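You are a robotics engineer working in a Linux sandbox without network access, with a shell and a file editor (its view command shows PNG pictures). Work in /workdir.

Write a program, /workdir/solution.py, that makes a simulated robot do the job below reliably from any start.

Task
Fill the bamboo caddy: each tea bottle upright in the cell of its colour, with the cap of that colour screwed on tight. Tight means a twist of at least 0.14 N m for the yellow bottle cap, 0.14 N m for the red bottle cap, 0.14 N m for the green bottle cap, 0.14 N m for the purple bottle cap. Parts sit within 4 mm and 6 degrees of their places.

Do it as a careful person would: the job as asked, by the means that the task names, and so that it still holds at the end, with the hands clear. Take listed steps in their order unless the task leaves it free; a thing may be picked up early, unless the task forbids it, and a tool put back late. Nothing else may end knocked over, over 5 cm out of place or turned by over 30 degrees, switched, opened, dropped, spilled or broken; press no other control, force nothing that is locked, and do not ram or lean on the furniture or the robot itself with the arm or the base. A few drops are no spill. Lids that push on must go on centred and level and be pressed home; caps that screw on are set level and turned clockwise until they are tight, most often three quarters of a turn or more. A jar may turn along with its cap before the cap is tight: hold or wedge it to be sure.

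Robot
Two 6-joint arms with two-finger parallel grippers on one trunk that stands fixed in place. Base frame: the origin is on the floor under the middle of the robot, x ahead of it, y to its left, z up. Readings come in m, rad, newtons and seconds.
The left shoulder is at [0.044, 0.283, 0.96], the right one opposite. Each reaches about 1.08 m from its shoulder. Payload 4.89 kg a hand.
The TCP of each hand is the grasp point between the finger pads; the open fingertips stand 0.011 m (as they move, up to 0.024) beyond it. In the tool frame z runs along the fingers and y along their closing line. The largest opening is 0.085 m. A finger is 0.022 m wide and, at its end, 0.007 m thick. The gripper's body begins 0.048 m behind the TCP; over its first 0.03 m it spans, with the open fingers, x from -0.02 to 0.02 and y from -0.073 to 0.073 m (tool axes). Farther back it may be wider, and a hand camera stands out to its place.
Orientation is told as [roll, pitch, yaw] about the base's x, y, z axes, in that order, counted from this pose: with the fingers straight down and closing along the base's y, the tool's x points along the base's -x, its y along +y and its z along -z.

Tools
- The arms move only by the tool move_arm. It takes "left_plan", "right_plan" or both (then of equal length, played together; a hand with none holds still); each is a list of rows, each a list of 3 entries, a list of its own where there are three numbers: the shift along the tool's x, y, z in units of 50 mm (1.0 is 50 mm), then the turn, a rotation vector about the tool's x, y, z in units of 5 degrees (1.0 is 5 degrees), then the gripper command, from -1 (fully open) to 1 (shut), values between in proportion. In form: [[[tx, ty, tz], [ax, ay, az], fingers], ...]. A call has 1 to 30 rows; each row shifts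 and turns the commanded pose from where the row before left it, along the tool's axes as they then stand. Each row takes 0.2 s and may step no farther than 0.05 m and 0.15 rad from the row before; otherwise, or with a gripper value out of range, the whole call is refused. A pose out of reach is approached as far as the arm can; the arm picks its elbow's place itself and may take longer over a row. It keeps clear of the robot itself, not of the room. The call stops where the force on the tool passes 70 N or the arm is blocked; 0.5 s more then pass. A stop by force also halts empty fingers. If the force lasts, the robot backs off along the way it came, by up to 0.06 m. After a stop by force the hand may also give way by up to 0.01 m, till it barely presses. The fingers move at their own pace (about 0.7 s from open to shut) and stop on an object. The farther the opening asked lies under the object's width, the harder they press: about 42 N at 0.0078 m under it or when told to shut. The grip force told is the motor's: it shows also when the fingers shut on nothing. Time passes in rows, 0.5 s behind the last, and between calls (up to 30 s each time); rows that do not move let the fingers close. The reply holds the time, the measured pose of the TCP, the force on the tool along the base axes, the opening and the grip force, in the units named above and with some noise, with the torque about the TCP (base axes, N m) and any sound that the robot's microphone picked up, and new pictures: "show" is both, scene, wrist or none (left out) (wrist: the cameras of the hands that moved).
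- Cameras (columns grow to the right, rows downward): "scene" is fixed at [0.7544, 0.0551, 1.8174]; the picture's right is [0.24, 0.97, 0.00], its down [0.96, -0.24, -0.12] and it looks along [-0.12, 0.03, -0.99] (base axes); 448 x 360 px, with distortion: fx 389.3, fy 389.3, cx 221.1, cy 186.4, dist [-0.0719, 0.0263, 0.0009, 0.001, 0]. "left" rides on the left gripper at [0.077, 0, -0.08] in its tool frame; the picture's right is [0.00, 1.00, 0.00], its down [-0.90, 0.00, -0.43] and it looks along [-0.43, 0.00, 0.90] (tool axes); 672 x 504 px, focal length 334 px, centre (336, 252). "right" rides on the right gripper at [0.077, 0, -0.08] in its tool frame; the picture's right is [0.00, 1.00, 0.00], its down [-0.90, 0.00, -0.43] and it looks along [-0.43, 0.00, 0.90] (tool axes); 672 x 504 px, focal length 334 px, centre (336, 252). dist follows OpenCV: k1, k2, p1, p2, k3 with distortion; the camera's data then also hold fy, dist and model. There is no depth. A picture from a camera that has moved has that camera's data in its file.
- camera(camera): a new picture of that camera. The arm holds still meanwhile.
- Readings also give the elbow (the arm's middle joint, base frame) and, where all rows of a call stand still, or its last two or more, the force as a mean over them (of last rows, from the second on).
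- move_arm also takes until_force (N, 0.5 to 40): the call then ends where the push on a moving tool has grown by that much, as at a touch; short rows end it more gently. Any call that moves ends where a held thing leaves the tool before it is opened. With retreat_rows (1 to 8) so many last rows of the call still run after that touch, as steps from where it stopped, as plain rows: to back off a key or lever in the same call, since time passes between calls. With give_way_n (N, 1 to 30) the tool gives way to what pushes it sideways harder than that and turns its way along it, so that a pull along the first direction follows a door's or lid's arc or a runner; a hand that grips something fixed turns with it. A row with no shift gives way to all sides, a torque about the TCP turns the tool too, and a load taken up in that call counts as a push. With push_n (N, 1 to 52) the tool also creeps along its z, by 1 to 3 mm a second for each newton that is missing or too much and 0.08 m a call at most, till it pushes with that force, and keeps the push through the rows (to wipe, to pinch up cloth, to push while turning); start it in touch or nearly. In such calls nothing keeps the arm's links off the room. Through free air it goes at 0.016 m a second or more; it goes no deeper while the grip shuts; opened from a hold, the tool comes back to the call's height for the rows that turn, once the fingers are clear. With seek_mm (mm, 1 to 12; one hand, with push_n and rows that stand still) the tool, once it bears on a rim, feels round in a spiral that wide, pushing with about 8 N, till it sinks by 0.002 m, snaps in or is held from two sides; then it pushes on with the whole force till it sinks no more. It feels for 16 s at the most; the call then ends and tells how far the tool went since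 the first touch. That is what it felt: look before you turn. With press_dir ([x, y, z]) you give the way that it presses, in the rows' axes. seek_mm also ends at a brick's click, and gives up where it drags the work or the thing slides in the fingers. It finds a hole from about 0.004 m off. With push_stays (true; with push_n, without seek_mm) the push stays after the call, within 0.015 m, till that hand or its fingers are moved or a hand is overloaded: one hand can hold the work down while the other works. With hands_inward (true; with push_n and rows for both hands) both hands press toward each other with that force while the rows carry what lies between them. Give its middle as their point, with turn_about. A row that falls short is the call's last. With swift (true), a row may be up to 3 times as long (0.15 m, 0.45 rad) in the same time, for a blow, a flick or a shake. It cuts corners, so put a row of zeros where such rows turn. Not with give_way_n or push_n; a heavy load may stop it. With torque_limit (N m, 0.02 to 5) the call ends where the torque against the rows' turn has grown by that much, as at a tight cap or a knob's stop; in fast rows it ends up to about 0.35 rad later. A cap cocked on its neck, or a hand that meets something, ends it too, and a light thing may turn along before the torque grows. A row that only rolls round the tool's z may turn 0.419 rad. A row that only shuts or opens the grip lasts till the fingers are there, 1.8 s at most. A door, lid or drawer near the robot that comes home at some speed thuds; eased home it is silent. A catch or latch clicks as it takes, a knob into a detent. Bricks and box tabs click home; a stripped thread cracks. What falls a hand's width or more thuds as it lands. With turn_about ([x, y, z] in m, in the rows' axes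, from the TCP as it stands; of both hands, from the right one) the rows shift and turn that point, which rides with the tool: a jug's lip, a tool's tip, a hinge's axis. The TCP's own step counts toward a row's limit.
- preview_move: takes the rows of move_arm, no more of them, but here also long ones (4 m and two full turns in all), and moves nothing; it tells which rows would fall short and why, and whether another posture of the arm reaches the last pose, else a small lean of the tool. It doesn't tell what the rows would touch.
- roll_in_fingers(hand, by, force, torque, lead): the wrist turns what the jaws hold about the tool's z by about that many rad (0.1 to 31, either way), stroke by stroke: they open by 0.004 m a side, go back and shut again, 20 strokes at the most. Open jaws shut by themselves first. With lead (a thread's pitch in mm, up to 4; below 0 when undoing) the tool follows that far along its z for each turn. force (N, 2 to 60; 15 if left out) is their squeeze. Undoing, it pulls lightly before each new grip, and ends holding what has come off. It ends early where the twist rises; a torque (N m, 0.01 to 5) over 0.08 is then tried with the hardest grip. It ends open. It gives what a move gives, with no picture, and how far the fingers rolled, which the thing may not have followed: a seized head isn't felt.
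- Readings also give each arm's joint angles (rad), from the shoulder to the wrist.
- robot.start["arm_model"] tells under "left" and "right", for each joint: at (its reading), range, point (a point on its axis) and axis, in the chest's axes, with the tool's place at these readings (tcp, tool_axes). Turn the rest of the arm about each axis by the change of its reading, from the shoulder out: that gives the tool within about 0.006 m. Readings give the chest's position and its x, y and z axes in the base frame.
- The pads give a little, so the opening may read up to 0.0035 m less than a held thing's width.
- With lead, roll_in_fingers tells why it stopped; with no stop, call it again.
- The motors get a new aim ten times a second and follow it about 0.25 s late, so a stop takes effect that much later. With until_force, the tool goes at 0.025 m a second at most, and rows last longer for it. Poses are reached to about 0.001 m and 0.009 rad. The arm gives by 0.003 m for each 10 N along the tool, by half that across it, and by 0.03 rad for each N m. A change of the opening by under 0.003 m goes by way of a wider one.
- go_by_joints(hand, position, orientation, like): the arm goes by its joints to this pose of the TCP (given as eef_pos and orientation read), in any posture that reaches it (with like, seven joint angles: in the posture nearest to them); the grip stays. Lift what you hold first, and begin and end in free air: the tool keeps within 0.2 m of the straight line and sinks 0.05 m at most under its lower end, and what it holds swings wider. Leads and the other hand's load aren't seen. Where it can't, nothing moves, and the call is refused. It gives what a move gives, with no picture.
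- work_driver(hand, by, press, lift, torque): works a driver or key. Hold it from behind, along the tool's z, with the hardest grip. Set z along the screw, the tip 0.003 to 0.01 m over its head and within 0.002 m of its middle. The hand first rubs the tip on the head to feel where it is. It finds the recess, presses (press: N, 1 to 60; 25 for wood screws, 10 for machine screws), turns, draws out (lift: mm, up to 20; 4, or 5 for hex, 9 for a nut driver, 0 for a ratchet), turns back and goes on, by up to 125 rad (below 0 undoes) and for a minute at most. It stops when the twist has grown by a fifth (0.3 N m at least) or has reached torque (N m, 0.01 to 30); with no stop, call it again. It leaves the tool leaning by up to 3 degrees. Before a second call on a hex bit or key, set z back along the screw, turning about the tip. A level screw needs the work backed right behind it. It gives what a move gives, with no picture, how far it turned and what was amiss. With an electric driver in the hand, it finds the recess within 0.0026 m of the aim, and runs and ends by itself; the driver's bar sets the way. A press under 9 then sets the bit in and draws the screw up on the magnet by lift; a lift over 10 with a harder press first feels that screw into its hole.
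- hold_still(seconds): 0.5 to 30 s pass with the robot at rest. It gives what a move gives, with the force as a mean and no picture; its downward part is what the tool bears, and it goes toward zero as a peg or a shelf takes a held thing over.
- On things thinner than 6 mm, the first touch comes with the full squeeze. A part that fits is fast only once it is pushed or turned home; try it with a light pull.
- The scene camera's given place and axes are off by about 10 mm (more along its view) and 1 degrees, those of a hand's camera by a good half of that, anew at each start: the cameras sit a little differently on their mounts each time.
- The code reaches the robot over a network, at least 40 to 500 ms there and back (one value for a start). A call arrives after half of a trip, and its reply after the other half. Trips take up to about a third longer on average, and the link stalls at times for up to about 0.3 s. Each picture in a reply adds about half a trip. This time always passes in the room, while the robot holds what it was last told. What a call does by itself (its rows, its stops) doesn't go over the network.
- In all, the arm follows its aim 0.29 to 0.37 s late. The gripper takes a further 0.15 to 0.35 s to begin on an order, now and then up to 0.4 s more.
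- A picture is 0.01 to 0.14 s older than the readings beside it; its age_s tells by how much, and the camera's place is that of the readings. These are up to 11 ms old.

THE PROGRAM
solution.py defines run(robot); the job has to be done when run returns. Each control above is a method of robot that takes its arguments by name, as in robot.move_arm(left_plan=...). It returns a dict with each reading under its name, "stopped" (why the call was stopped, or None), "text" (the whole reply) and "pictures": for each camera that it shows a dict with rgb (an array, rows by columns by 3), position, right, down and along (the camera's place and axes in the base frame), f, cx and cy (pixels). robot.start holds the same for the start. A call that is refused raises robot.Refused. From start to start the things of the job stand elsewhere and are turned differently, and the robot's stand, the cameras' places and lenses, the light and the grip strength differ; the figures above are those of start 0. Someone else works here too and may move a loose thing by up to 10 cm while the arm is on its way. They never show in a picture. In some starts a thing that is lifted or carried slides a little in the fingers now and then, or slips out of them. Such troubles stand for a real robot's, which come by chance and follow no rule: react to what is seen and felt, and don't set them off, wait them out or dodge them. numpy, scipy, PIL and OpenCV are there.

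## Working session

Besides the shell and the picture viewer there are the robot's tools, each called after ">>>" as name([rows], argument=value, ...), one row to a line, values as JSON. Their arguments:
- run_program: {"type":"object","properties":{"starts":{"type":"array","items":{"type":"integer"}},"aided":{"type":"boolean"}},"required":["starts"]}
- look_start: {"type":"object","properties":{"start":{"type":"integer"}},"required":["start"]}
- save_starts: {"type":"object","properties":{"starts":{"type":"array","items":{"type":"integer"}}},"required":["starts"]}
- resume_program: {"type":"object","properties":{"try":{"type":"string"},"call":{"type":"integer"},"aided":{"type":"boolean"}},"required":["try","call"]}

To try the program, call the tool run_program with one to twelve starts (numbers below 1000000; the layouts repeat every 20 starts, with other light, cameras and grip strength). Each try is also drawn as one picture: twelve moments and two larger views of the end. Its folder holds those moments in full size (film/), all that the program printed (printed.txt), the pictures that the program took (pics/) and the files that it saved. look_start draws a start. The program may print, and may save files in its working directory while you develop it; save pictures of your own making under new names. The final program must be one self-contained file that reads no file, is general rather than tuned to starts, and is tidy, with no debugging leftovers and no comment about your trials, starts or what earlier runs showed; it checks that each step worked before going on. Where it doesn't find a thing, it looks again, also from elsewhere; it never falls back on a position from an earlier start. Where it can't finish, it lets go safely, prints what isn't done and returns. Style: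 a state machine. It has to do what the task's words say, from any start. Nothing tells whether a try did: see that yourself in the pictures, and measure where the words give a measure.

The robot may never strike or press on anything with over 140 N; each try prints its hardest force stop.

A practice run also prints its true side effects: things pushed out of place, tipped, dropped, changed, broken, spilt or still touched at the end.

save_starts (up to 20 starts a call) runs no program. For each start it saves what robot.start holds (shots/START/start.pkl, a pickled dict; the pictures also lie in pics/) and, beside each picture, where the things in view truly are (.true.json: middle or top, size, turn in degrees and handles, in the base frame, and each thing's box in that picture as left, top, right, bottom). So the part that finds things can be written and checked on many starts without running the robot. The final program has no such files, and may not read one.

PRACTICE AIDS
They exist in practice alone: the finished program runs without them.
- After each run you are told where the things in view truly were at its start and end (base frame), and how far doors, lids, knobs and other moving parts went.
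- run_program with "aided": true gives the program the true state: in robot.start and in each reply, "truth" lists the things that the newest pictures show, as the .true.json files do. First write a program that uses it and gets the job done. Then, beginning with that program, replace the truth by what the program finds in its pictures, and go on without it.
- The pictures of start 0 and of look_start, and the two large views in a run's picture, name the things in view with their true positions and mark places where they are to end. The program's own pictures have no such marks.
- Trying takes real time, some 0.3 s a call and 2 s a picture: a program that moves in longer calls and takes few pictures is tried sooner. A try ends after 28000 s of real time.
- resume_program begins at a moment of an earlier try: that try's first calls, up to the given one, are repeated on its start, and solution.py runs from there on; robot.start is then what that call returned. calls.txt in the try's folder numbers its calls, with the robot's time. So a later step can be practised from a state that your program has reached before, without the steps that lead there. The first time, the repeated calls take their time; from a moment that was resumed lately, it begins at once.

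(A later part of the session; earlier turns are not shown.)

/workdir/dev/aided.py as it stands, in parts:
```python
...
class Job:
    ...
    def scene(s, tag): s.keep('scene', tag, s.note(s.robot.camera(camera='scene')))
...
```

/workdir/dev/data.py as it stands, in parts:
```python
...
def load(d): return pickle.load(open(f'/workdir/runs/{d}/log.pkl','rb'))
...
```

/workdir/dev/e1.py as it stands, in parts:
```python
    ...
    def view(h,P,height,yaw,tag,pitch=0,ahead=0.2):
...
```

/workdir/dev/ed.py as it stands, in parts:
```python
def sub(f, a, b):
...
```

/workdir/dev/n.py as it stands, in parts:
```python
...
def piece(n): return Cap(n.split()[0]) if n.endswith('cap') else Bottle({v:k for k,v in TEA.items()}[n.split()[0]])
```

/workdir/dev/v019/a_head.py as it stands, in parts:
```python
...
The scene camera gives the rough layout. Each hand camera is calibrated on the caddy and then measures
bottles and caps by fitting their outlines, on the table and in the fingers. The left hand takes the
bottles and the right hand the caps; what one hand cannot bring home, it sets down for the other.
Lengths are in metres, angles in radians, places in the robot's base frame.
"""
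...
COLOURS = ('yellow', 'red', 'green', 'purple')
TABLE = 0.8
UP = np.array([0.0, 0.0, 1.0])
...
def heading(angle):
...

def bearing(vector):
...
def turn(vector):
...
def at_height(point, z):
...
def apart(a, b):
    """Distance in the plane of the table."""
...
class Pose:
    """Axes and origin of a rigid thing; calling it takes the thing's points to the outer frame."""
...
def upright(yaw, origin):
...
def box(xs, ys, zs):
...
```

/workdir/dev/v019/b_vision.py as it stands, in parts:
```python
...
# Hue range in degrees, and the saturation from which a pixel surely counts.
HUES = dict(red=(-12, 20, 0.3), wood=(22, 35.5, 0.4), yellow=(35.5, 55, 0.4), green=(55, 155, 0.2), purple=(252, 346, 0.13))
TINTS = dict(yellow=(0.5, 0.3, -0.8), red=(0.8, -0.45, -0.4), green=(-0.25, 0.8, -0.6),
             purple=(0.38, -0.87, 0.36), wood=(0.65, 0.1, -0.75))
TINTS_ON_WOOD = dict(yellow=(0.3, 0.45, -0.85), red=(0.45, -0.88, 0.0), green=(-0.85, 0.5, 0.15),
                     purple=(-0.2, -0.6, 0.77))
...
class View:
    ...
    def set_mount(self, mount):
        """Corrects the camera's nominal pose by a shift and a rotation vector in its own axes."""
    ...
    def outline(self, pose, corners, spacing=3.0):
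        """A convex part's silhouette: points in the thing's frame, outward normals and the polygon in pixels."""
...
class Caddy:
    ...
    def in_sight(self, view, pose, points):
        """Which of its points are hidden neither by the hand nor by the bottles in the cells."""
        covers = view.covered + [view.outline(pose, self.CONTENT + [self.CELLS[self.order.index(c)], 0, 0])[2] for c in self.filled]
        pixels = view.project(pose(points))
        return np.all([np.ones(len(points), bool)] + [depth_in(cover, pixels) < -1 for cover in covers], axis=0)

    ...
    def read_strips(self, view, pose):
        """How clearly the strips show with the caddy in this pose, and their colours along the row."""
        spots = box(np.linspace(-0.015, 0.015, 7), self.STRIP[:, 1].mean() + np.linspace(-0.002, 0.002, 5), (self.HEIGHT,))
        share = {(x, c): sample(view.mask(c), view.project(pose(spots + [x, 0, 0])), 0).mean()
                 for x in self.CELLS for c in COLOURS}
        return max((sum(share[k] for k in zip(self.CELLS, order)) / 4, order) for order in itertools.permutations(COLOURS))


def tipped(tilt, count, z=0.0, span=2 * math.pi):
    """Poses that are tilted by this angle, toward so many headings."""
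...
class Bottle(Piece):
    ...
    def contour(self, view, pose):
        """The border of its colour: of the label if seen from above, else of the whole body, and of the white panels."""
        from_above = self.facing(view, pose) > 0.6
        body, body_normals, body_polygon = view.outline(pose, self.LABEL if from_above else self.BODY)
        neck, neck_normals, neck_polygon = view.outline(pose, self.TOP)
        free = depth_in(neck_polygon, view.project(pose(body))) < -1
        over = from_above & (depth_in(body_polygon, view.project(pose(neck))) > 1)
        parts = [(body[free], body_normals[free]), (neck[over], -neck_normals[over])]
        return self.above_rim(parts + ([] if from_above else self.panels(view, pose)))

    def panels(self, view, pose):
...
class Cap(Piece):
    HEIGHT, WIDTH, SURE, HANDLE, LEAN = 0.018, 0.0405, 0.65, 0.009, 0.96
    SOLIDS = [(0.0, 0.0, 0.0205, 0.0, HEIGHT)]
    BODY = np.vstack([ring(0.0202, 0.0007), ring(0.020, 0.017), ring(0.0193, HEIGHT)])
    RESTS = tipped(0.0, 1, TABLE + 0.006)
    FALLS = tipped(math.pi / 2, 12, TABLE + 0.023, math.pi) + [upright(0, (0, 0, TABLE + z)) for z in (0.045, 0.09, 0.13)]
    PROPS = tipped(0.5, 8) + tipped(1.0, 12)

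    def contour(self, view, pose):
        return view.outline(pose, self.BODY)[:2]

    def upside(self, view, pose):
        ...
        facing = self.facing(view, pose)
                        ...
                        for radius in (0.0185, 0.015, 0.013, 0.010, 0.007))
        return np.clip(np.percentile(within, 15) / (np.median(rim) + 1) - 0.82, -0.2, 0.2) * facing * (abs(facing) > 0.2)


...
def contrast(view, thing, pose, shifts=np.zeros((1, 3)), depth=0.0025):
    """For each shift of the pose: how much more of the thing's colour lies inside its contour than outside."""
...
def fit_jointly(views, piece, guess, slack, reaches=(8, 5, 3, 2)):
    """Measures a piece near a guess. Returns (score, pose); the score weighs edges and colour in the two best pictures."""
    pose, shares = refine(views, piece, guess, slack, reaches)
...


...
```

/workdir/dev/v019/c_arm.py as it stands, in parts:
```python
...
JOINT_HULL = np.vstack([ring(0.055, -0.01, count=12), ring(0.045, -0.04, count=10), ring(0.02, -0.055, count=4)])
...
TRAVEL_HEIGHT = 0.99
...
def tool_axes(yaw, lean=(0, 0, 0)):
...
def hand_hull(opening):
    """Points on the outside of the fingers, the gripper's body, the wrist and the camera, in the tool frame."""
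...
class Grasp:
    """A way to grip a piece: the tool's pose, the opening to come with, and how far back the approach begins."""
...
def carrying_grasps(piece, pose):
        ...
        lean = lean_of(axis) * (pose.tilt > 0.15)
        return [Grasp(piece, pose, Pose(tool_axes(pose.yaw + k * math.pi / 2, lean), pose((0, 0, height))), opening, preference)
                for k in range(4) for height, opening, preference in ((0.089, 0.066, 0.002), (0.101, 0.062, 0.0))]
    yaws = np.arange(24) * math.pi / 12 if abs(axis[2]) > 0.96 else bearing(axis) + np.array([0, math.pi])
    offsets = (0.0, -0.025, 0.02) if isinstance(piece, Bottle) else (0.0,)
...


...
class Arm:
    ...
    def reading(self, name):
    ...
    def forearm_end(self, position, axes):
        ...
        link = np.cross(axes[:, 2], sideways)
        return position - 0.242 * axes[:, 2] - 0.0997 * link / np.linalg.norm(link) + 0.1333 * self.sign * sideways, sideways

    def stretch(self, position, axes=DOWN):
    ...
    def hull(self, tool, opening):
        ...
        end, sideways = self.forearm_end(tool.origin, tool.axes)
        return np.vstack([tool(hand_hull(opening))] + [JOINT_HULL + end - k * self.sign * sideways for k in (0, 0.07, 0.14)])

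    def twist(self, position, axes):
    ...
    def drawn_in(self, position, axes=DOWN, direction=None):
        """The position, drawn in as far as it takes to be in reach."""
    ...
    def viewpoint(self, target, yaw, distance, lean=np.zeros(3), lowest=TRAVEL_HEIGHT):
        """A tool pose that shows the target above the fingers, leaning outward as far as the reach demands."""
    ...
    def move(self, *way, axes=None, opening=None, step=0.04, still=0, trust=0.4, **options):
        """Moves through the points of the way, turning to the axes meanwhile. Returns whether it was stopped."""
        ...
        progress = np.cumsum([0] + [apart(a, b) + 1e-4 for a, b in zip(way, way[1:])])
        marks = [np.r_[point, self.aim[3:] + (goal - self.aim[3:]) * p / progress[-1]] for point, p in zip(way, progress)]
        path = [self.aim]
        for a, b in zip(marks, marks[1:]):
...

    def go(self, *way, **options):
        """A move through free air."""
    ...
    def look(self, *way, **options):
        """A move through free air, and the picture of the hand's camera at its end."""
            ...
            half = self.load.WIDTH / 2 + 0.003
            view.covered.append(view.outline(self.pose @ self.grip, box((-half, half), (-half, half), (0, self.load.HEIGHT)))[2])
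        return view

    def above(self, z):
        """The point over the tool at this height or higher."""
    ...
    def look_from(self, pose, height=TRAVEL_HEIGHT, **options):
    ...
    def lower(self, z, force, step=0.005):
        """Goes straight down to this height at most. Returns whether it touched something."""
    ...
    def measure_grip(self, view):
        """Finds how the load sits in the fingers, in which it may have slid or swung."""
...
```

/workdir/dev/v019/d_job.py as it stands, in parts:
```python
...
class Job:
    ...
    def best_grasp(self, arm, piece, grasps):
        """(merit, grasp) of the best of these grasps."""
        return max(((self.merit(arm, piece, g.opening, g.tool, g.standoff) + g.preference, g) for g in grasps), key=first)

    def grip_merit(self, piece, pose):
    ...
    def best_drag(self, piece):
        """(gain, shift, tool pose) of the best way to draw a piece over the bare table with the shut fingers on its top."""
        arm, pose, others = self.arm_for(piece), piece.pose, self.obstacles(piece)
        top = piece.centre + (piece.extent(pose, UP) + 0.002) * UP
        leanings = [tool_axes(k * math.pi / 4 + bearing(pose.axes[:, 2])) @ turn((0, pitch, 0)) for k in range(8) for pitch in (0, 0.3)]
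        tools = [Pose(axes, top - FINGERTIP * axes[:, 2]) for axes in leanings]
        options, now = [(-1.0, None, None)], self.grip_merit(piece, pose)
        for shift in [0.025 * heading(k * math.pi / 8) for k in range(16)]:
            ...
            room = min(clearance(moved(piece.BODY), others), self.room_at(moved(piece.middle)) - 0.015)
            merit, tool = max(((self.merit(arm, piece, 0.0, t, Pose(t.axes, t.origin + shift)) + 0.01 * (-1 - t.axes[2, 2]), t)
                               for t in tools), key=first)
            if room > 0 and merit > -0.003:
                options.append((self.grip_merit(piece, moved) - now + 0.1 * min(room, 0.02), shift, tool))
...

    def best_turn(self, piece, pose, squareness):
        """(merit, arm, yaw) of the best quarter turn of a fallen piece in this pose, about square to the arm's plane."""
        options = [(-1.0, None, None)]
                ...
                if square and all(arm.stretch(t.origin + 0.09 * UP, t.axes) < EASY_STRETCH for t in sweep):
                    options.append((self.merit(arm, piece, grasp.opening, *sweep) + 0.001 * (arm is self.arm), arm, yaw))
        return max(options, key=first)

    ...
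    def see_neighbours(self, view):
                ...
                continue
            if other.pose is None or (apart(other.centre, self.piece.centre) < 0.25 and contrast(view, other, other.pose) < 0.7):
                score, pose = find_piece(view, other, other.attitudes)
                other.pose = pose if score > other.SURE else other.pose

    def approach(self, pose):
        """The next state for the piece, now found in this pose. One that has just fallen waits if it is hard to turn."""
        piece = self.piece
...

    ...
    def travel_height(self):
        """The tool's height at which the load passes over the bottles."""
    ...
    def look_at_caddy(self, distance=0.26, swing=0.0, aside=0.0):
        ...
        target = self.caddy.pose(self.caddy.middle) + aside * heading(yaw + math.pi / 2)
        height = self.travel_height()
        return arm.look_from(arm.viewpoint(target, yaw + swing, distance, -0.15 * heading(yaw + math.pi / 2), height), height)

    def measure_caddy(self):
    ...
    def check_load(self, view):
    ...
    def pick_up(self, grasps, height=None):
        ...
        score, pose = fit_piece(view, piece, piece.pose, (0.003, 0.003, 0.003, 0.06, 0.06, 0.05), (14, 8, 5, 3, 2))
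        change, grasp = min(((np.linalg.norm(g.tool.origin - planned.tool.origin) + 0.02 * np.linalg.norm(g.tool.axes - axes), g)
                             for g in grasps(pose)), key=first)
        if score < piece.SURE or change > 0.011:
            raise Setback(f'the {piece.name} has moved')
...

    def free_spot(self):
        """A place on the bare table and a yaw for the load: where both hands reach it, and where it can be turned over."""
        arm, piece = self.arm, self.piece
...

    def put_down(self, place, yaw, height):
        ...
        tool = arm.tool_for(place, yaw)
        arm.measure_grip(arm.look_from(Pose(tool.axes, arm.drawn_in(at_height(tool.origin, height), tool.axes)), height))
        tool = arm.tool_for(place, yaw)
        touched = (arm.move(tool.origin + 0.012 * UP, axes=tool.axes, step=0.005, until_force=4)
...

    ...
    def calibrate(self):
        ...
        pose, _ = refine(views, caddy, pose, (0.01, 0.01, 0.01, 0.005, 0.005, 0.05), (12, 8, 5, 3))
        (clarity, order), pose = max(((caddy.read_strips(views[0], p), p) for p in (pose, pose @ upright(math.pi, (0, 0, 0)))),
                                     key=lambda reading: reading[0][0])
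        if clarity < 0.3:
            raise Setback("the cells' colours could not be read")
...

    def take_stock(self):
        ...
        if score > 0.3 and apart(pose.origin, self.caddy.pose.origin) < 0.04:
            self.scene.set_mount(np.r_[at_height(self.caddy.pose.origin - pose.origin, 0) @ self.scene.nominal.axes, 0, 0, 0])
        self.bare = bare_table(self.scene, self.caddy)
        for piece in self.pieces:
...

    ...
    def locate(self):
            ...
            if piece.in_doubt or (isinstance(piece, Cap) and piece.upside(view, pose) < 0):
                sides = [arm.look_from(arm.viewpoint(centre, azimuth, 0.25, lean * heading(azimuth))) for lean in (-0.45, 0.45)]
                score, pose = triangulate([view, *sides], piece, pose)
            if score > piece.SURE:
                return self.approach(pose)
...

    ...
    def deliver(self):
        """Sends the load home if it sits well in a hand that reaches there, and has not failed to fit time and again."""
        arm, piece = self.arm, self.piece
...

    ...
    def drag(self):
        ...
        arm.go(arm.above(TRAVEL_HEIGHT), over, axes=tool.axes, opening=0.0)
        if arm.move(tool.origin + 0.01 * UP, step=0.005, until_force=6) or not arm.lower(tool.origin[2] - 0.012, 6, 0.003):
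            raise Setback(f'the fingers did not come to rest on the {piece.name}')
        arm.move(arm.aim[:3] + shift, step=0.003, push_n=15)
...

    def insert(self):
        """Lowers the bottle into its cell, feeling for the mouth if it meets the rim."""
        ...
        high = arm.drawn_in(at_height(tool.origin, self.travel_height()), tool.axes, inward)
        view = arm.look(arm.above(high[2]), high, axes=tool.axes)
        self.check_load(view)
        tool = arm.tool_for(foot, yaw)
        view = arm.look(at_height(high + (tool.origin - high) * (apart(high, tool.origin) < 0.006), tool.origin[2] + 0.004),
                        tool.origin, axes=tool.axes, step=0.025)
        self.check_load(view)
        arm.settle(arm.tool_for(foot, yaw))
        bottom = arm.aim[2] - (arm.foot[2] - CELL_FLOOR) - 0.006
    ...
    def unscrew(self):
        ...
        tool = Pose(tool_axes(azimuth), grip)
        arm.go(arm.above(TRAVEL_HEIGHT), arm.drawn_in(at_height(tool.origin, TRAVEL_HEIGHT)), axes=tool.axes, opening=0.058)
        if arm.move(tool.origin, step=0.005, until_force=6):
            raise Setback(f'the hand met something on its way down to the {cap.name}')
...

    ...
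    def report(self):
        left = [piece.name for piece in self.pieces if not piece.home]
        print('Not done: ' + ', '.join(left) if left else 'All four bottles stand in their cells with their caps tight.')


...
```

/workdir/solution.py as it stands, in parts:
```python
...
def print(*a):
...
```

```bash
cd /workdir && PYTHONPATH=dev:$PYTHONPATH python - <<'E'
from ed import *
sub(A,"""bottles and caps by fitting their outlines, on the table and in the fingers. The left hand takes the
bottles and the right hand the caps; what one hand cannot bring home, it sets down for the other.
""","""bottles and caps by fitting their outlines, on the table and in the fingers. Each piece is taken by
the hand that reaches it best; what one hand cannot bring home, it sets down for the other.
""")
sub(B,"""HUES = dict(red=(-12, 20, 0.3), wood=(22, 35.5, 0.4), yellow=(35.5, 55, 0.4), green=(55, 155, 0.2), purple=(252, 346, 0.13))
TINTS =""","""HUES = dict(red=(-12, 20, 0.3), wood=(22, 35.5, 0.4), yellow=(35.5, 55, 0.4), green=(55, 155, 0.2),
            purple=(252, 346, 0.13))
# Directions in RGB along which each colour stands out from its surroundings.
TINTS =""")
sub(B,"""        covers = view.covered + [view.outline(pose, self.CONTENT + [self.CELLS[self.order.index(c)], 0, 0])[2] for c in self.filled]
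""","""        bottles = [self.CONTENT + [self.CELLS[self.order.index(colour)], 0, 0] for colour in self.filled]
        covers = view.covered + [view.outline(pose, bottle)[2] for bottle in bottles]
""")
sub(B,"""        spots = box(np.linspace(-0.015, 0.015, 7), self.STRIP[:, 1].mean() + np.linspace(-0.002, 0.002, 5), (self.HEIGHT,))
""","""        across = self.STRIP[:, 1].mean() + np.linspace(-0.002, 0.002, 5)
        spots = box(np.linspace(-0.015, 0.015, 7), across, (self.HEIGHT,))
""")
sub(B,"""        return max((sum(share[k] for k in zip(self.CELLS, order)) / 4, order) for order in itertools.permutations(COLOURS))
""","""        return max((sum(share[k] for k in zip(self.CELLS, order)) / 4, order)
                   for order in itertools.permutations(COLOURS))
""")
sub(B,'''"""The border of its colour: of the label if seen from above, else of the whole body, and of the white panels."""''',
 '''"""The border of its colour: of the label if seen from above, else of the body and its white panels."""''')
sub(B,"""    FALLS = tipped(math.pi / 2, 12, TABLE + 0.023, math.pi) + [upright(0, (0, 0, TABLE + z)) for z in (0.045, 0.09, 0.13)]
""","""    FALLS = (tipped(math.pi / 2, 12, TABLE + 0.023, math.pi)
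             + [upright(0, (0, 0, TABLE + z)) for z in (0.045, 0.09, 0.13)])
""")
sub(B,"""        return np.clip(np.percentile(within, 15) / (np.median(rim) + 1) - 0.82, -0.2, 0.2) * facing * (abs(facing) > 0.2)
""","""        brightness = np.percentile(within, 15) / (np.median(rim) + 1)
        return np.clip(brightness - 0.82, -0.2, 0.2) * facing * (abs(facing) > 0.2)
""")
sub(B,'''"""Measures a piece near a guess. Returns (score, pose); the score weighs edges and colour in the two best pictures."""''',
 '''"""Measures a piece near a guess. Returns (score, pose); edges and colour in the two best pictures count."""''')
sub(C,"""        return [Grasp(piece, pose, Pose(tool_axes(pose.yaw + k * math.pi / 2, lean), pose((0, 0, height))), opening, preference)
                for k in range(4) for height, opening, preference in ((0.089, 0.066, 0.002), (0.101, 0.062, 0.0))]
""","""        faces = [tool_axes(pose.yaw + k * math.pi / 2, lean) for k in range(4)]
        return [Grasp(piece, pose, Pose(axes, pose((0, 0, height))), opening, preference)
                for axes in faces for height, opening, preference in ((0.089, 0.066, 0.002), (0.101, 0.062, 0.0))]
""")
sub(C,"""        return position - 0.242 * axes[:, 2] - 0.0997 * link / np.linalg.norm(link) + 0.1333 * self.sign * sideways, sideways
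""","""        wrist = position - 0.242 * axes[:, 2] - 0.0997 * link / np.linalg.norm(link)
        return wrist + 0.1333 * self.sign * sideways, sideways
""")
sub(C,"""        return np.vstack([tool(hand_hull(opening))] + [JOINT_HULL + end - k * self.sign * sideways for k in (0, 0.07, 0.14)])
""","""        joints = [JOINT_HULL + end - k * self.sign * sideways for k in (0, 0.07, 0.14)]
        return np.vstack([tool(hand_hull(opening)), *joints])
""")
sub(C,"""        marks = [np.r_[point, self.aim[3:] + (goal - self.aim[3:]) * p / progress[-1]] for point, p in zip(way, progress)]
""","""        marks = [np.r_[point, self.aim[3:] + (goal - self.aim[3:]) * done / progress[-1]]
                 for point, done in zip(way, progress)]
""")
sub(C,"""            view.covered.append(view.outline(self.pose @ self.grip, box((-half, half), (-half, half), (0, self.load.HEIGHT)))[2])
""","""            corners = box((-half, half), (-half, half), (0, self.load.HEIGHT))
            view.covered.append(view.outline(self.pose @ self.grip, corners)[2])
""")
sub(D,"""        return max(((self.merit(arm, piece, g.opening, g.tool, g.standoff) + g.preference, g) for g in grasps), key=first)
""","""        rated = [(self.merit(arm, piece, g.opening, g.tool, g.standoff) + g.preference, g) for g in grasps]
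        return max(rated, key=first)
""")
sub(D,'''"""(gain, shift, tool pose) of the best way to draw a piece over the bare table with the shut fingers on its top."""''',
 '''"""(gain, shift, tool pose) of the best way to draw a piece over the table with the shut fingers on its top."""''')
sub(D,"""        leanings = [tool_axes(k * math.pi / 4 + bearing(pose.axes[:, 2])) @ turn((0, pitch, 0)) for k in range(8) for pitch in (0, 0.3)]
""","""        leanings = [tool_axes(k * math.pi / 4 + bearing(pose.axes[:, 2])) @ turn((0, pitch, 0))
                    for k in range(8) for pitch in (0, 0.3)]
""")
sub(D,"""            merit, tool = max(((self.merit(arm, piece, 0.0, t, Pose(t.axes, t.origin + shift)) + 0.01 * (-1 - t.axes[2, 2]), t)
                               for t in tools), key=first)
""","""            rated = [(self.merit(arm, piece, 0.0, t, Pose(t.axes, t.origin + shift)) - 0.01 * (1 + t.axes[2, 2]), t)
                     for t in tools]
            merit, tool = max(rated, key=first)
""")
sub(D,'''"""(merit, arm, yaw) of the best quarter turn of a fallen piece in this pose, about square to the arm's plane."""''',
 '''"""(merit, arm, yaw) of the best quarter turn of a piece fallen like this, about square to the arm's plane."""''')
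sub(D,"""                    options.append((self.merit(arm, piece, grasp.opening, *sweep) + 0.001 * (arm is self.arm), arm, yaw))
""","""                    merit = self.merit(arm, piece, grasp.opening, *sweep) + 0.001 * (arm is self.arm)
                    options.append((merit, arm, yaw))
""")
sub(D,"""            if other.pose is None or (apart(other.centre, self.piece.centre) < 0.25 and contrast(view, other, other.pose) < 0.7):
""","""            near = other.pose is not None and apart(other.centre, self.piece.centre) < 0.25
            if other.pose is None or (near and contrast(view, other, other.pose) < 0.7):
""")
sub(D,'''"""The next state for the piece, now found in this pose. One that has just fallen waits if it is hard to turn."""''',
 '''"""The next state for the piece, now found in this pose. One that just fell waits if it is hard to turn."""''')
sub(D,"""        height = self.travel_height()
        return arm.look_from(arm.viewpoint(target, yaw + swing, distance, -0.15 * heading(yaw + math.pi / 2), height), height)
""","""        height, lean = self.travel_height(), -0.15 * heading(yaw + math.pi / 2)
        return arm.look_from(arm.viewpoint(target, yaw + swing, distance, lean, height), height)
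""")
sub(D,"""        change, grasp = min(((np.linalg.norm(g.tool.origin - planned.tool.origin) + 0.02 * np.linalg.norm(g.tool.axes - axes), g)
                             for g in grasps(pose)), key=first)
""","""        changes = [(np.linalg.norm(g.tool.origin - planned.tool.origin) + 0.02 * np.linalg.norm(g.tool.axes - axes), g)
                   for g in grasps(pose)]
        change, grasp = min(changes, key=first)
""")
sub(D,'''"""A place on the bare table and a yaw for the load: where both hands reach it, and where it can be turned over."""''',
 '''"""A place on the bare table and a yaw for the load, such that both hands reach it and can turn it over."""''')
sub(D,"""        arm.measure_grip(arm.look_from(Pose(tool.axes, arm.drawn_in(at_height(tool.origin, height), tool.axes)), height))
""","""        over = Pose(tool.axes, arm.drawn_in(at_height(tool.origin, height), tool.axes))
        arm.measure_grip(arm.look_from(over, height))
""")
sub(D,"""        (clarity, order), pose = max(((caddy.read_strips(views[0], p), p) for p in (pose, pose @ upright(math.pi, (0, 0, 0)))),
                                     key=lambda reading: reading[0][0])
""","""        readings = [(*caddy.read_strips(views[0], p), p) for p in (pose, pose @ upright(math.pi, (0, 0, 0)))]
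        clarity, order, pose = max(readings, key=first)
""")
sub(D,"""            self.scene.set_mount(np.r_[at_height(self.caddy.pose.origin - pose.origin, 0) @ self.scene.nominal.axes, 0, 0, 0])
""","""            shift = at_height(self.caddy.pose.origin - pose.origin, 0)
            self.scene.set_mount(np.r_[shift @ self.scene.nominal.axes, 0, 0, 0])
""")
sub(D,"""                sides = [arm.look_from(arm.viewpoint(centre, azimuth, 0.25, lean * heading(azimuth))) for lean in (-0.45, 0.45)]
""","""                sides = [arm.look_from(arm.viewpoint(centre, azimuth, 0.25, lean * heading(azimuth)))
                         for lean in (-0.45, 0.45)]
""")
sub(D,'''"""Sends the load home if it sits well in a hand that reaches there, and has not failed to fit time and again."""''',
 '''"""Sends the load home if it sits well in a hand that reaches there, unless it keeps failing to fit."""''')
sub(D,"""        if arm.move(tool.origin + 0.01 * UP, step=0.005, until_force=6) or not arm.lower(tool.origin[2] - 0.012, 6, 0.003):
""","""        too_soon = arm.move(tool.origin + 0.01 * UP, step=0.005, until_force=6)
        if too_soon or not arm.lower(tool.origin[2] - 0.012, 6, 0.003):
""")
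sub(D,"""        view = arm.look(at_height(high + (tool.origin - high) * (apart(high, tool.origin) < 0.006), tool.origin[2] + 0.004),
                        tool.origin, axes=tool.axes, step=0.025)
        self.check_load(view)
""","""        low = at_height(tool.origin if apart(high, tool.origin) < 0.006 else high, tool.origin[2] + 0.004)
        self.check_load(arm.look(low, tool.origin, axes=tool.axes, step=0.025))
""")
sub(D,"""        view = arm.look(arm.above(high[2]), high, axes=tool.axes)
        self.check_load(view)
""","""        self.check_load(arm.look(arm.above(high[2]), high, axes=tool.axes))
""")
sub(D,"""        arm.go(arm.above(TRAVEL_HEIGHT), arm.drawn_in(at_height(tool.origin, TRAVEL_HEIGHT)), axes=tool.axes, opening=0.058)
""","""        over = arm.drawn_in(at_height(tool.origin, TRAVEL_HEIGHT))
        arm.go(arm.above(TRAVEL_HEIGHT), over, axes=tool.axes, opening=0.058)
""")
sub(D,"""        print('Not done: ' + ', '.join(left) if left else 'All four bottles stand in their cells with their caps tight.')
""","""        if left:
            print('Not done: ' + ', '.join(left))
        else:
            print('All four bottles stand in their cells with their caps tight.')
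""")
E
./build.sh final; awk '{ if (length($0)>120) print FILENAME":"FNR":"$0 }' solution.py; python -c "
import sys; sys.path.insert(0,'.'); import solution; print(solution.Job)"; diff <(cat dev/v019/a_head.py dev/v019/b_vision.py dev/v019/c_arm.py dev/v019/d_job.py) solution.py | grep -c '^>'; grep -n '#' solution.py; rm -rf __pycache__
```

```text
1552 solution.py
<class 'solution.Job'>
68
22:# ---------------------------------------------------------------------------------------------- geometry
120:# ---------------------------------------------------------------------------------------------- pictures
122:# Hue range in degrees, and the saturation from which a pixel surely counts.
125:# Directions in RGB along which each colour stands out from its surroundings.
234:# ---------------------------------------------------------------------------------------------- the things
410:# ---------------------------------------------------------------------------------------------- finding and measuring
582:# ---------------------------------------------------------------------------------------------- the arms
889:# ---------------------------------------------------------------------------------------------- the job
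945:    # -- helpers
1228:    # -- states
```

>>> run_program(starts=[132,133,134,135,136,137,138,139,140,141,142,143], aided=false)

```text
start 132: the program ran to its end; ended at 561 s after 207 calls; force stops 0; side effects: none; picture: runs/020_start132/film.png
truly, at the start (base frame, m): bamboo bottle caddy middle [0.783, 0.071, 0.826], turned -77.0 degrees; chrysanthemum tea bottle middle [0.785, 0.299, 0.872], turned -78.0 degrees; hawthorn tea bottle middle [0.734, 0.402, 0.872], turned -107.0 degrees; mint tea bottle middle [0.714, 0.319, 0.872], turned -99.0 degrees; mulberry tea bottle middle [0.802, 0.368, 0.872], turned -9.0 degrees; yellow bottle cap middle [0.72, -0.138, 0.817], turned -52.0 degrees; red bottle cap middle [0.79, -0.218, 0.817], turned -30.0 degrees; green bottle cap middle [0.792, -0.142, 0.817], turned -84.0 degrees; purple bottle cap middle [0.724, -0.225, 0.817], turned -84.0 degrees; cap board middle [0.758, -0.184, 0.805], turned -84.0 degrees; kitchen scale tare button middle [0.914, -0.22, 0.819], slid to -0.0 (shut 0.0, open 0.002); bottle board middle [0.77, 0.35, 0.805], turned -103.0 degrees
truly, at the end (base frame, m): bamboo bottle caddy middle [0.784, 0.071, 0.826], turned -77.0 degrees; chrysanthemum tea bottle middle [0.761, 0.17, 0.874], turned -170.0 degrees; hawthorn tea bottle middle [0.776, 0.104, 0.874], turned -170.0 degrees; mint tea bottle middle [0.791, 0.037, 0.874], turned -170.0 degrees; mulberry tea bottle middle [0.806, -0.029, 0.874], turned -170.0 degrees; yellow bottle cap middle [0.761, 0.17, 0.933], turned 16.0 degrees; red bottle cap middle [0.776, 0.104, 0.933], turned 52.0 degrees; green bottle cap middle [0.791, 0.037, 0.933], turned -25.0 degrees; purple bottle cap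 middle [0.806, -0.029, 0.933], turned -11.0 degrees
truly, parts that move: kitchen scale tare button slides from 0 (shut) to 2 (open) mm: -0 at the start, -0 to -0 on the way, -0 at the end; kettle switch turns from 0 (shut) to 14 (open) degrees: 0 at the start, 0 to 0 on the way, 0 at the end
Setback in grasp: the green bottle slipped out
All four bottles stand in their cells with their caps tight.

start 133: the program ran to its end; ended at 694 s after 251 calls; force stops 0; side effects: none; picture: runs/020_start133/film.png
truly, at the start (base frame, m): bamboo bottle caddy middle [0.801, -0.026, 0.826], turned -94.0 degrees; chrysanthemum tea bottle middle [0.816, 0.211, 0.872], turned -122.0 degrees; hawthorn tea bottle middle [0.774, 0.31, 0.872], turned -11.0 degrees; mint tea bottle middle [0.721, 0.244, 0.872], turned -117.0 degrees; mulberry tea bottle middle [0.848, 0.268, 0.872], turned -125.0 degrees; yellow bottle cap middle [0.704, -0.243, 0.817], turned -81.0 degrees; red bottle cap middle [0.791, -0.306, 0.817], turned -81.0 degrees; green bottle cap middle [0.779, -0.231, 0.817], turned -81.0 degrees; purple bottle cap middle [0.706, -0.333, 0.819], turned 23.0 degrees; bottle board middle [0.785, 0.256, 0.805], turned -121.0 degrees; cap board middle [0.747, -0.274, 0.805], turned -81.0 degrees
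truly, at the end (base frame, m): bamboo bottle caddy middle [0.801, -0.026, 0.826], turned -94.0 degrees; chrysanthemum tea bottle middle [0.808, 0.076, 0.874], turned 173.0 degrees; hawthorn tea bottle middle [0.803, 0.008, 0.874], turned -97.0 degrees; mint tea bottle middle [0.798, -0.06, 0.874], turned 173.0 degrees; mulberry tea bottle middle [0.793, -0.127, 0.874], turned 173.0 degrees; yellow bottle cap middle [0.808, 0.076, 0.933], turned 5.0 degrees; red bottle cap middle [0.803, 0.008, 0.933], turned -8.0 degrees; green bottle cap middle [0.798, -0.06, 0.933], turned -12.0 degrees; purple bottle cap middle [0.793, -0.127, 0.933], turned 88.0 degrees
truly, parts that move: kitchen scale tare button slides from 0 (shut) to 2 (open) mm: -0 at the start, -0 to -0 on the way, -0 at the end; kettle switch turns from 0 (shut) to 14 (open) degrees: 0 at the start, 0 to 0 on the way, 0 at the end
Setback in calibrate: the cells' colours could not be read
All four bottles stand in their cells with their caps tight.

start 134: the program ran to its end; ended at 658 s after 204 calls; force stops 0; side effects: none; picture: runs/020_start134/film.png
truly, at the start (base frame, m): bamboo bottle caddy middle [0.767, -0.096, 0.826], turned -95.0 degrees; chrysanthemum tea bottle middle [0.76, 0.165, 0.872], turned -70.0 degrees; hawthorn tea bottle middle [0.644, 0.221, 0.872], turned -78.0 degrees; mint tea bottle middle [0.668, 0.139, 0.872], turned -70.0 degrees; mulberry tea bottle middle [0.736, 0.248, 0.872], turned -78.0 degrees; yellow bottle cap middle [0.672, -0.307, 0.817], turned -86.0 degrees; red bottle cap middle [0.754, -0.377, 0.817], turned -86.0 degrees; green bottle cap middle [0.748, -0.301, 0.817], turned -86.0 degrees; purple bottle cap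 middle [0.692, -0.391, 0.817], turned -26.0 degrees; bottle board middle [0.702, 0.193, 0.805], turned -74.0 degrees; cap board middle [0.713, -0.342, 0.805], turned -86.0 degrees
truly, at the end (base frame, m): bamboo bottle caddy middle [0.767, -0.096, 0.826], turned -95.0 degrees; chrysanthemum tea bottle middle [0.776, 0.005, 0.874], turned -98.0 degrees; hawthorn tea bottle middle [0.77, -0.063, 0.874], turned -97.0 degrees; mint tea bottle middle [0.764, -0.13, 0.874], turned -7.0 degrees; mulberry tea bottle middle [0.759, -0.198, 0.874], turned -98.0 degrees; yellow bottle cap middle [0.776, 0.005, 0.933], turned -11.0 degrees; red bottle cap middle [0.77, -0.063, 0.932], turned -18.0 degrees; green bottle cap middle [0.764, -0.13, 0.933], turned -22.0 degrees; purple bottle cap middle [0.759, -0.198, 0.932], turned 44.0 degrees; cap board middle [0.713, -0.342, 0.805], turned -86.0 degrees
truly, parts that move: kitchen scale tare button slides from 0 (shut) to 2 (open) mm: -0 at the start, -0 to -0 on the way, -0 at the end; kettle switch turns from 0 (shut) to 14 (open) degrees: 0 at the start, 0 to 0 on the way, 0 at the end
Setback in grasp: the red cap has moved
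All four bottles stand in their cells with their caps tight.

start 135: the program ran to its end; ended at 532 s after 192 calls; force stops 0; side effects: none; picture: runs/020_start135/film.png
truly, at the start (base frame, m): bamboo bottle caddy middle [0.688, 0.014, 0.826], turned 65.0 degrees; chrysanthemum tea bottle middle [0.784, 0.27, 0.872], turned -74.0 degrees; hawthorn tea bottle middle [0.672, 0.333, 0.872], turned -82.0 degrees; mint tea bottle middle [0.675, 0.261, 0.872], turned 87.0 degrees; mulberry tea bottle middle [0.778, 0.346, 0.872], turned 111.0 degrees; yellow bottle cap middle [0.668, -0.192, 0.817], turned -86.0 degrees; red bottle cap middle [0.749, -0.262, 0.817], turned -86.0 degrees; green bottle cap middle [0.733, -0.189, 0.817], turned -113.0 degrees; purple bottle cap middle [0.673, -0.267, 0.817], turned -86.0 degrees; bottle board middle [0.728, 0.302, 0.805], turned -78.0 degrees; rock sugar tub middle [0.95, 0.19, 0.835], turned -87.0 degrees; cap board middle [0.708, -0.227, 0.805], turned -86.0 degrees
truly, at the end (base frame, m): bamboo bottle caddy middle [0.688, 0.014, 0.826], turned 65.0 degrees; chrysanthemum tea bottle middle [0.645, -0.079, 0.874], turned -118.0 degrees; hawthorn tea bottle middle [0.674, -0.017, 0.874], turned -118.0 degrees; mint tea bottle middle [0.702, 0.045, 0.874], turned 152.0 degrees; mulberry tea bottle middle [0.73, 0.106, 0.874], turned 152.0 degrees; yellow bottle cap middle [0.645, -0.079, 0.933], turned -31.0 degrees; red bottle cap middle [0.674, -0.017, 0.933], turned -12.0 degrees; green bottle cap middle [0.702, 0.045, 0.933], turned -45.0 degrees; purple bottle cap middle [0.73, 0.106, 0.933], turned -5.0 degrees; bottle board middle [0.728, 0.302, 0.805], turned -78.0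 degrees
truly, parts that move: kitchen scale tare button slides from 0 (shut) to 2 (open) mm: -0 at the start, -0 to -0 on the way, -0 at the end; kettle switch turns from 0 (shut) to 14 (open) degrees: 0 at the start, 0 to 0 on the way, 0 at the end
Setback in grasp: the purple bottle slipped out
All four bottles stand in their cells with their caps tight.

start 136: the program ran to its end; ended at 794 s after 276 calls; force stops 0; side effects: none; picture: runs/020_start136/film.png
truly, at the start (base frame, m): bamboo bottle caddy middle [0.709, 0.105, 0.826], turned -85.0 degrees; chrysanthemum tea bottle middle [0.718, 0.328, 0.872], turned -86.0 degrees; hawthorn tea bottle middle [0.6, 0.407, 0.874], turned -102.0 degrees; mint tea bottle middle [0.603, 0.322, 0.874], turned 133.0 degrees; mulberry tea bottle middle [0.734, 0.423, 0.873], turned 171.0 degrees; yellow bottle cap middle [0.576, -0.099, 0.817], turned -94.0 degrees; red bottle cap middle [0.647, -0.18, 0.817], turned -94.0 degrees; green bottle cap middle [0.667, -0.09, 0.819], turned -5.0 degrees; purple bottle cap middle [0.57, -0.157, 0.817], turned 67.0 degrees; bottle board middle [0.67, 0.371, 0.805], turned -90.0 degrees; cap board middle [0.611, -0.139, 0.805], turned -94.0 degrees
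truly, at the end (base frame, m): bamboo bottle caddy middle [0.711, 0.106, 0.826], turned -84.0 degrees; chrysanthemum tea bottle middle [0.701, 0.208, 0.874], turned -177.0 degrees; hawthorn tea bottle middle [0.707, 0.14, 0.874], turned -176.0 degrees; mint tea bottle middle [0.715, 0.072, 0.874], turned 4.0 degrees; mulberry tea bottle middle [0.722, 0.005, 0.874], turned 96.0 degrees; yellow bottle cap middle [0.701, 0.208, 0.933], turned 11.0 degrees; red bottle cap middle [0.707, 0.14, 0.933], turned -25.0 degrees; green bottle cap middle [0.715, 0.072, 0.932], turned 59.0 degrees; purple bottle cap middle [0.673, -0.006, 0.821], turned 91.0 degrees; bottle board middle [0.67, 0.371, 0.805], turned -90.0 degrees
truly, parts that move: kitchen scale tare button slides from 0 (shut) to 2 (open) mm: -0 at the start, -0 to -0 on the way, -0 at the end; kettle switch turns from 0 (shut) to 14 (open) degrees: 0 at the start, 0 to 0 on the way, 0 at the end
Setback in seat: the purple cap slipped out
Setback in grasp: the purple cap has moved
Setback in grasp: the purple cap has moved
Setback in grasp: the purple cap has moved
Setback in grasp: the purple cap has moved
Setback in grasp: the purple cap has moved
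Setback in grasp: the purple cap has moved
Setback in grasp: the purple cap has moved
Setback in grasp: the purple cap has moved
Setback in grasp: the purple cap has moved
Setback in grasp: the purple cap has moved
Setback in grasp: the purple cap has moved
Setback in grasp: the purple cap has moved
Setback in grasp: the purple cap has moved
Setback in grasp: the purple cap has moved
Not done: purple cap

start 137: the program ran to its end; ended at 507 s after 178 calls; force stops 0; side effects: none; picture: runs/020_start137/film.png
truly, at the start (base frame, m): bamboo bottle caddy middle [0.702, 0.014, 0.826], turned -87.0 degrees; chrysanthemum tea bottle middle [0.791, 0.261, 0.872], turned -90.0 degrees; hawthorn tea bottle middle [0.694, 0.349, 0.872], turned -89.0 degrees; mint tea bottle middle [0.679, 0.26, 0.873], turned 72.0 degrees; mulberry tea bottle middle [0.775, 0.35, 0.872], turned 157.0 degrees; yellow bottle cap middle [0.644, -0.201, 0.817], turned -101.0 degrees; red bottle cap middle [0.723, -0.266, 0.817], turned -95.0 degrees; green bottle cap middle [0.703, -0.207, 0.817], turned -101.0 degrees; purple bottle cap middle [0.647, -0.259, 0.817], turned -95.0 degrees; bottle board middle [0.746, 0.308, 0.805], turned -94.0 degrees; cap board middle [0.688, -0.225, 0.805], turned -95.0 degrees
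truly, at the end (base frame, m): bamboo bottle caddy middle [0.702, 0.014, 0.826], turned -87.0 degrees; chrysanthemum tea bottle middle [0.696, 0.116, 0.874], turned -180.0 degrees; hawthorn tea bottle middle [0.7, 0.048, 0.874], turned -180.0 degrees; mint tea bottle middle [0.704, -0.02, 0.874], turned -90.0 degrees; mulberry tea bottle middle [0.708, -0.088, 0.874], turned 90.0 degrees; yellow bottle cap middle [0.696, 0.116, 0.932], turned -65.0 degrees; red bottle cap middle [0.7, 0.048, 0.933], turned 3.0 degrees; green bottle cap middle [0.704, -0.02, 0.933], turned -28.0 degrees; purple bottle cap middle [0.708, -0.088, 0.933], turned -25.0 degrees; cap board middle [0.688, -0.225, 0.805], turned -95.0 degrees
truly, parts that move: kitchen scale tare button slides from 0 (shut) to 2 (open) mm: -0 at the start, -0 to -0 on the way, -0 at the end; kettle switch turns from 0 (shut) to 14 (open) degrees: 0 at the start, 0 to 0 on the way, 0 at the end; kettle lid turns from 0 (shut) to 82 (open) degrees: -0 at the start, -0 to -0 on the way, -0 at the end
All four bottles stand in their cells with their caps tight.

start 138: the program ran to its end; ended at 482 s after 188 calls; force stops 0; side effects: none; picture: runs/020_start138/film.png
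truly, at the start (base frame, m): bamboo bottle caddy middle [0.616, 0.096, 0.826], turned -67.0 degrees; chrysanthemum tea bottle middle [0.672, 0.321, 0.874], turned 36.0 degrees; hawthorn tea bottle middle [0.555, 0.404, 0.874], turned -97.0 degrees; mint tea bottle middle [0.593, 0.299, 0.874], turned 98.0 degrees; mulberry tea bottle middle [0.648, 0.391, 0.872], turned -32.0 degrees; yellow bottle cap middle [0.535, -0.13, 0.819], turned 0.0 degrees; red bottle cap middle [0.611, -0.226, 0.817], turned -89.0 degrees; green bottle cap middle [0.609, -0.15, 0.817], turned -89.0 degrees; purple bottle cap middle [0.548, -0.242, 0.818], turned -108.0 degrees; bottle board middle [0.605, 0.361, 0.805], turned -74.0 degrees; cap board middle [0.572, -0.189, 0.805], turned -89.0 degrees; rock sugar tub middle [0.85, 0.24, 0.835], turned -87.0 degrees; kitchen scale tare button middle [0.764, -0.22, 0.819], slid to -0.0 (shut 0.0, open 0.002); dish cloth middle [0.834, 0.052, 0.803]; kitchen scale middle [0.85, -0.165, 0.809], turned -90.0 degrees
truly, at the end (base frame, m): bamboo bottle caddy middle [0.616, 0.096, 0.826], turned -68.0 degrees; chrysanthemum tea bottle middle [0.577, 0.19, 0.874], turned -71.0 degrees; hawthorn tea bottle middle [0.603, 0.127, 0.874], turned -161.0 degrees; mint tea bottle middle [0.629, 0.065, 0.874], turned 19.0 degrees; mulberry tea bottle middle [0.655, 0.002, 0.874], turned -70.0 degrees; yellow bottle cap middle [0.577, 0.19, 0.933], turned 75.0 degrees; red bottle cap middle [0.603, 0.127, 0.932], turned -5.0 degrees; green bottle cap middle [0.629, 0.065, 0.933], turned -21.0 degrees; purple bottle cap middle [0.655, 0.002, 0.933], turned -32.0 degrees; bottle board middle [0.605, 0.361, 0.805], turned -74.0 degrees; cap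 board middle [0.572, -0.189, 0.805], turned -89.0 degrees
truly, parts that move: kitchen scale tare button slides from 0 (shut) to 2 (open) mm: -0 at the start, -0 to -0 on the way, -0 at the end; kettle switch turns from 0 (shut) to 14 (open) degrees: 0 at the start, 0 to 0 on the way, 0 at the end
All four bottles stand in their cells with their caps tight.

start 139: the program ran to its end; ended at 719 s after 245 calls; force stops 0; side effects: none; picture: runs/020_start139/film.png
truly, at the start (base frame, m): bamboo bottle caddy middle [0.832, 0.086, 0.826], turned -88.0 degrees; chrysanthemum tea bottle middle [0.807, 0.283, 0.873], turned -150.0 degrees; hawthorn tea bottle middle [0.743, 0.385, 0.872], turned -100.0 degrees; mint tea bottle middle [0.72, 0.291, 0.873], turned 57.0 degrees; mulberry tea bottle middle [0.822, 0.355, 0.872], turned 93.0 degrees; yellow bottle cap middle [0.785, -0.128, 0.817], turned -81.0 degrees; red bottle cap middle [0.866, -0.207, 0.818], turned -56.0 degrees; green bottle cap middle [0.87, -0.099, 0.819], turned 116.0 degrees; purple bottle cap middle [0.797, -0.203, 0.817], turned -81.0 degrees; bottle board middle [0.786, 0.337, 0.805], turned -96.0 degrees
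truly, at the end (base frame, m): bamboo bottle caddy middle [0.832, 0.086, 0.826], turned -89.0 degrees; chrysanthemum tea bottle middle [0.829, 0.188, 0.874], turned 89.0 degrees; hawthorn tea bottle middle [0.831, 0.12, 0.874], turned 178.0 degrees; mint tea bottle middle [0.833, 0.052, 0.874], turned -1.0 degrees; mulberry tea bottle middle [0.835, -0.016, 0.874], turned 178.0 degrees; yellow bottle cap middle [0.829, 0.188, 0.932], turned 0.0 degrees; red bottle cap middle [0.831, 0.12, 0.933], turned 36.0 degrees; green bottle cap middle [0.833, 0.052, 0.933], turned 128.0 degrees; purple bottle cap middle [0.835, -0.016, 0.932], turned -14.0 degrees
truly, parts that move: kitchen scale tare button slides from 0 (shut) to 2 (open) mm: -0 at the start, -0 to -0 on the way, -0 at the end; kettle switch turns from 0 (shut) to 14 (open) degrees: 0 at the start, 0 to 0 on the way, 0 at the end
All four bottles stand in their cells with their caps tight.

start 140: the program ran to its end; ended at 576 s after 213 calls; force stops 0; side effects: none; picture: runs/020_start140/film.png
truly, at the start (base frame, m): bamboo bottle caddy middle [0.768, 0.039, 0.826], turned -116.0 degrees; chrysanthemum tea bottle middle [0.798, 0.273, 0.872], turned -74.0 degrees; hawthorn tea bottle middle [0.686, 0.336, 0.872], turned -82.0 degrees; mint tea bottle middle [0.7, 0.261, 0.872], turned 24.0 degrees; mulberry tea bottle middle [0.78, 0.357, 0.872], turned -82.0 degrees; yellow bottle cap middle [0.7, -0.195, 0.817], turned -76.0 degrees; red bottle cap middle [0.794, -0.229, 0.817], turned 102.0 degrees; green bottle cap middle [0.774, -0.177, 0.817], turned -76.0 degrees; purple bottle cap middle [0.718, -0.269, 0.817], turned -76.0 degrees; bottle board middle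 [0.742, 0.304, 0.805], turned -78.0 degrees; cap board middle [0.746, -0.223, 0.805], turned -76.0 degrees; kitchen scale tare button middle [0.914, -0.27, 0.819], slid to -0.0 (shut 0.0, open 0.002)
truly, at the end (base frame, m): bamboo bottle caddy middle [0.768, 0.039, 0.826], turned -117.0 degrees; chrysanthemum tea bottle middle [0.813, 0.131, 0.874], turned 60.0 degrees; hawthorn tea bottle middle [0.783, 0.07, 0.874], turned -29.0 degrees; mint tea bottle middle [0.753, 0.009, 0.874], turned 150.0 degrees; mulberry tea bottle middle [0.722, -0.052, 0.874], turned -30.0 degrees; yellow bottle cap middle [0.813, 0.131, 0.932], turned 0.0 degrees; red bottle cap middle [0.783, 0.07, 0.932], turned -139.0 degrees; green bottle cap middle [0.753, 0.009, 0.933], turned -14.0 degrees; purple bottle cap middle [0.722, -0.052, 0.933], turned -7.0 degrees
truly, parts that move: kitchen scale tare button slides from 0 (shut) to 2 (open) mm: -0 at the start, -0 to -0 on the way, -0 at the end; kettle switch turns from 0 (shut) to 14 (open) degrees: 0 at the start, 0 to 0 on the way, 0 at the end
All four bottles stand in their cells with their caps tight.

start 141: the program ran to its end; ended at 524 s after 173 calls; force stops 0; side effects: none; picture: runs/020_start141/film.png
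truly, at the start (base frame, m): bamboo bottle caddy middle [0.615, -0.031, 0.826], turned -126.0 degrees; chrysanthemum tea bottle middle [0.684, 0.195, 0.872], turned -90.0 degrees; hawthorn tea bottle middle [0.595, 0.288, 0.872], turned -98.0 degrees; mint tea bottle middle [0.588, 0.202, 0.872], turned -90.0 degrees; mulberry tea bottle middle [0.691, 0.281, 0.872], turned -98.0 degrees; yellow bottle cap middle [0.654, -0.227, 0.817], turned -91.0 degrees; red bottle cap middle [0.728, -0.305, 0.817], turned -91.0 degrees; green bottle cap middle [0.73, -0.229, 0.817], turned -91.0 degrees; purple bottle cap middle [0.652, -0.303, 0.817], turned -91.0 degrees; bottle board middle [0.64, 0.242, 0.805], turned -94.0 degrees; cap board middle [0.691, -0.266, 0.805], turned -91.0 degrees; rock sugar tub middle [0.9, 0.14, 0.835], turned -87.0 degrees; kitchen scale tare button middle [0.814, -0.32, 0.819], slid to -0.0 (shut 0.0, open 0.002)
truly, at the end (base frame, m): bamboo bottle caddy middle [0.615, -0.032, 0.826], turned -126.0 degrees; chrysanthemum tea bottle middle [0.675, 0.051, 0.874], turned 51.0 degrees; hawthorn tea bottle middle [0.635, -0.004, 0.874], turned -129.0 degrees; mint tea bottle middle [0.595, -0.059, 0.874], turned -39.0 degrees; mulberry tea bottle middle [0.556, -0.114, 0.874], turned 141.0 degrees; yellow bottle cap middle [0.675, 0.051, 0.933], turned -14.0 degrees; red bottle cap middle [0.635, -0.004, 0.933], turned -13.0 degrees; green bottle cap middle [0.595, -0.059, 0.933], turned -17.0 degrees; purple bottle cap middle [0.556, -0.114, 0.933], turned -23.0 degrees; bottle board middle [0.64, 0.242, 0.805], turned -94.0 degrees; cap board middle [0.691, -0.266, 0.805], turned -91.0 degrees
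truly, parts that move: kitchen scale tare button slides from 0 (shut) to 2 (open) mm: -0 at the start, -0 to -0 on the way, -0 at the end; kettle switch turns from 0 (shut) to 14 (open) degrees: 0 at the start, 0 to 0 on the way, 0 at the end
All four bottles stand in their cells with their caps tight.

start 142: the program ran to its end; ended at 656 s after 223 calls; force stops 0; side effects: none; picture: runs/020_start142/film.png
truly, at the start (base frame, m): bamboo bottle caddy middle [0.825, 0.063, 0.826], turned -89.0 degrees; chrysanthemum tea bottle middle [0.815, 0.345, 0.872], turned 119.0 degrees; hawthorn tea bottle middle [0.711, 0.381, 0.872], turned -70.0 degrees; mint tea bottle middle [0.716, 0.31, 0.872], turned -72.0 degrees; mulberry tea bottle middle [0.799, 0.418, 0.872], turned -80.0 degrees; yellow bottle cap middle [0.714, -0.14, 0.818], turned 130.0 degrees; red bottle cap middle [0.819, -0.21, 0.817], turned -134.0 degrees; green bottle cap middle [0.783, -0.138, 0.817], turned -18.0 degrees; purple bottle cap middle [0.732, -0.216, 0.817], turned -89.0 degrees; bottle board middle [0.763, 0.364, 0.805], turned -76.0 degrees; cap board middle [0.769, -0.177, 0.805], turned -89.0 degrees
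truly, at the end (base frame, m): bamboo bottle caddy middle [0.825, 0.063, 0.826], turned -89.0 degrees; chrysanthemum tea bottle middle [0.824, 0.165, 0.874], turned 88.0 degrees; hawthorn tea bottle middle [0.824, 0.097, 0.874], turned 177.0 degrees; mint tea bottle middle [0.825, 0.029, 0.874], turned -93.0 degrees; mulberry tea bottle middle [0.826, -0.039, 0.874], turned -3.0 degrees; yellow bottle cap middle [0.824, 0.165, 0.932], turned -158.0 degrees; red bottle cap middle [0.824, 0.097, 0.933], turned -43.0 degrees; green bottle cap middle [0.825, 0.029, 0.933], turned 70.0 degrees; purple bottle cap middle [0.826, -0.039, 0.933], turned -19.0 degrees
truly, parts that move: kitchen scale tare button slides from 0 (shut) to 2 (open) mm: -0 at the start, -0 to -0 on the way, -0 at the end; kettle switch turns from 0 (shut) to 14 (open) degrees: 0 at the start, 0 to 0 on the way, 0 at the end
All four bottles stand in their cells with their caps tight.

start 143: the program ran to its end; ended at 476 s after 178 calls; force stops 0; side effects: none; picture: runs/020_start143/film.png
truly, at the start (base frame, m): bamboo bottle caddy middle [0.729, 0.025, 0.826], turned -88.0 degrees; chrysanthemum tea bottle middle [0.773, 0.26, 0.872], turned -82.0 degrees; hawthorn tea bottle middle [0.661, 0.342, 0.872], turned -172.0 degrees; mint tea bottle middle [0.683, 0.246, 0.873], turned -139.0 degrees; mulberry tea bottle middle [0.767, 0.345, 0.872], turned -90.0 degrees; yellow bottle cap middle [0.62, -0.167, 0.819], turned -72.0 degrees; red bottle cap middle [0.697, -0.257, 0.817], turned -87.0 degrees; green bottle cap middle [0.693, -0.181, 0.817], turned -87.0 degrees; purple bottle cap middle [0.621, -0.261, 0.817], turned -87.0 degrees; cap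 board middle [0.657, -0.221, 0.805], turned -87.0 degrees; bottle board middle [0.722, 0.299, 0.805], turned -86.0 degrees
truly, at the end (base frame, m): bamboo bottle caddy middle [0.729, 0.025, 0.826], turned -88.0 degrees; chrysanthemum tea bottle middle [0.725, 0.127, 0.874], turned -90.0 degrees; hawthorn tea bottle middle [0.727, 0.059, 0.874], turned 89.0 degrees; mint tea bottle middle [0.73, -0.009, 0.874], turned 89.0 degrees; mulberry tea bottle middle [0.733, -0.077, 0.874], turned 179.0 degrees; yellow bottle cap middle [0.725, 0.127, 0.933], turned -2.0 degrees; red bottle cap middle [0.727, 0.059, 0.933], turned -6.0 degrees; green bottle cap middle [0.73, -0.009, 0.933], turned -27.0 degrees; purple bottle cap middle [0.733, -0.077, 0.933], turned -17.0 degrees; cap board middle [0.657, -0.221, 0.805], turned -87.0 degrees; bottle board middle [0.722, 0.299, 0.805], turned -86.0 degrees
truly, parts that move: kitchen scale tare button slides from 0 (shut) to 2 (open) mm: -0 at the start, -0 to -0 on the way, -0 at the end; kettle switch turns from 0 (shut) to 14 (open) degrees: 0 at the start, 0 to 0 on the way, 0 at the end; kettle lid turns from 0 (shut) to 82 (open) degrees: -0 at the start, -0 to -0 on the way, -0 at the end
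All four bottles stand in their cells with their caps tight.
```

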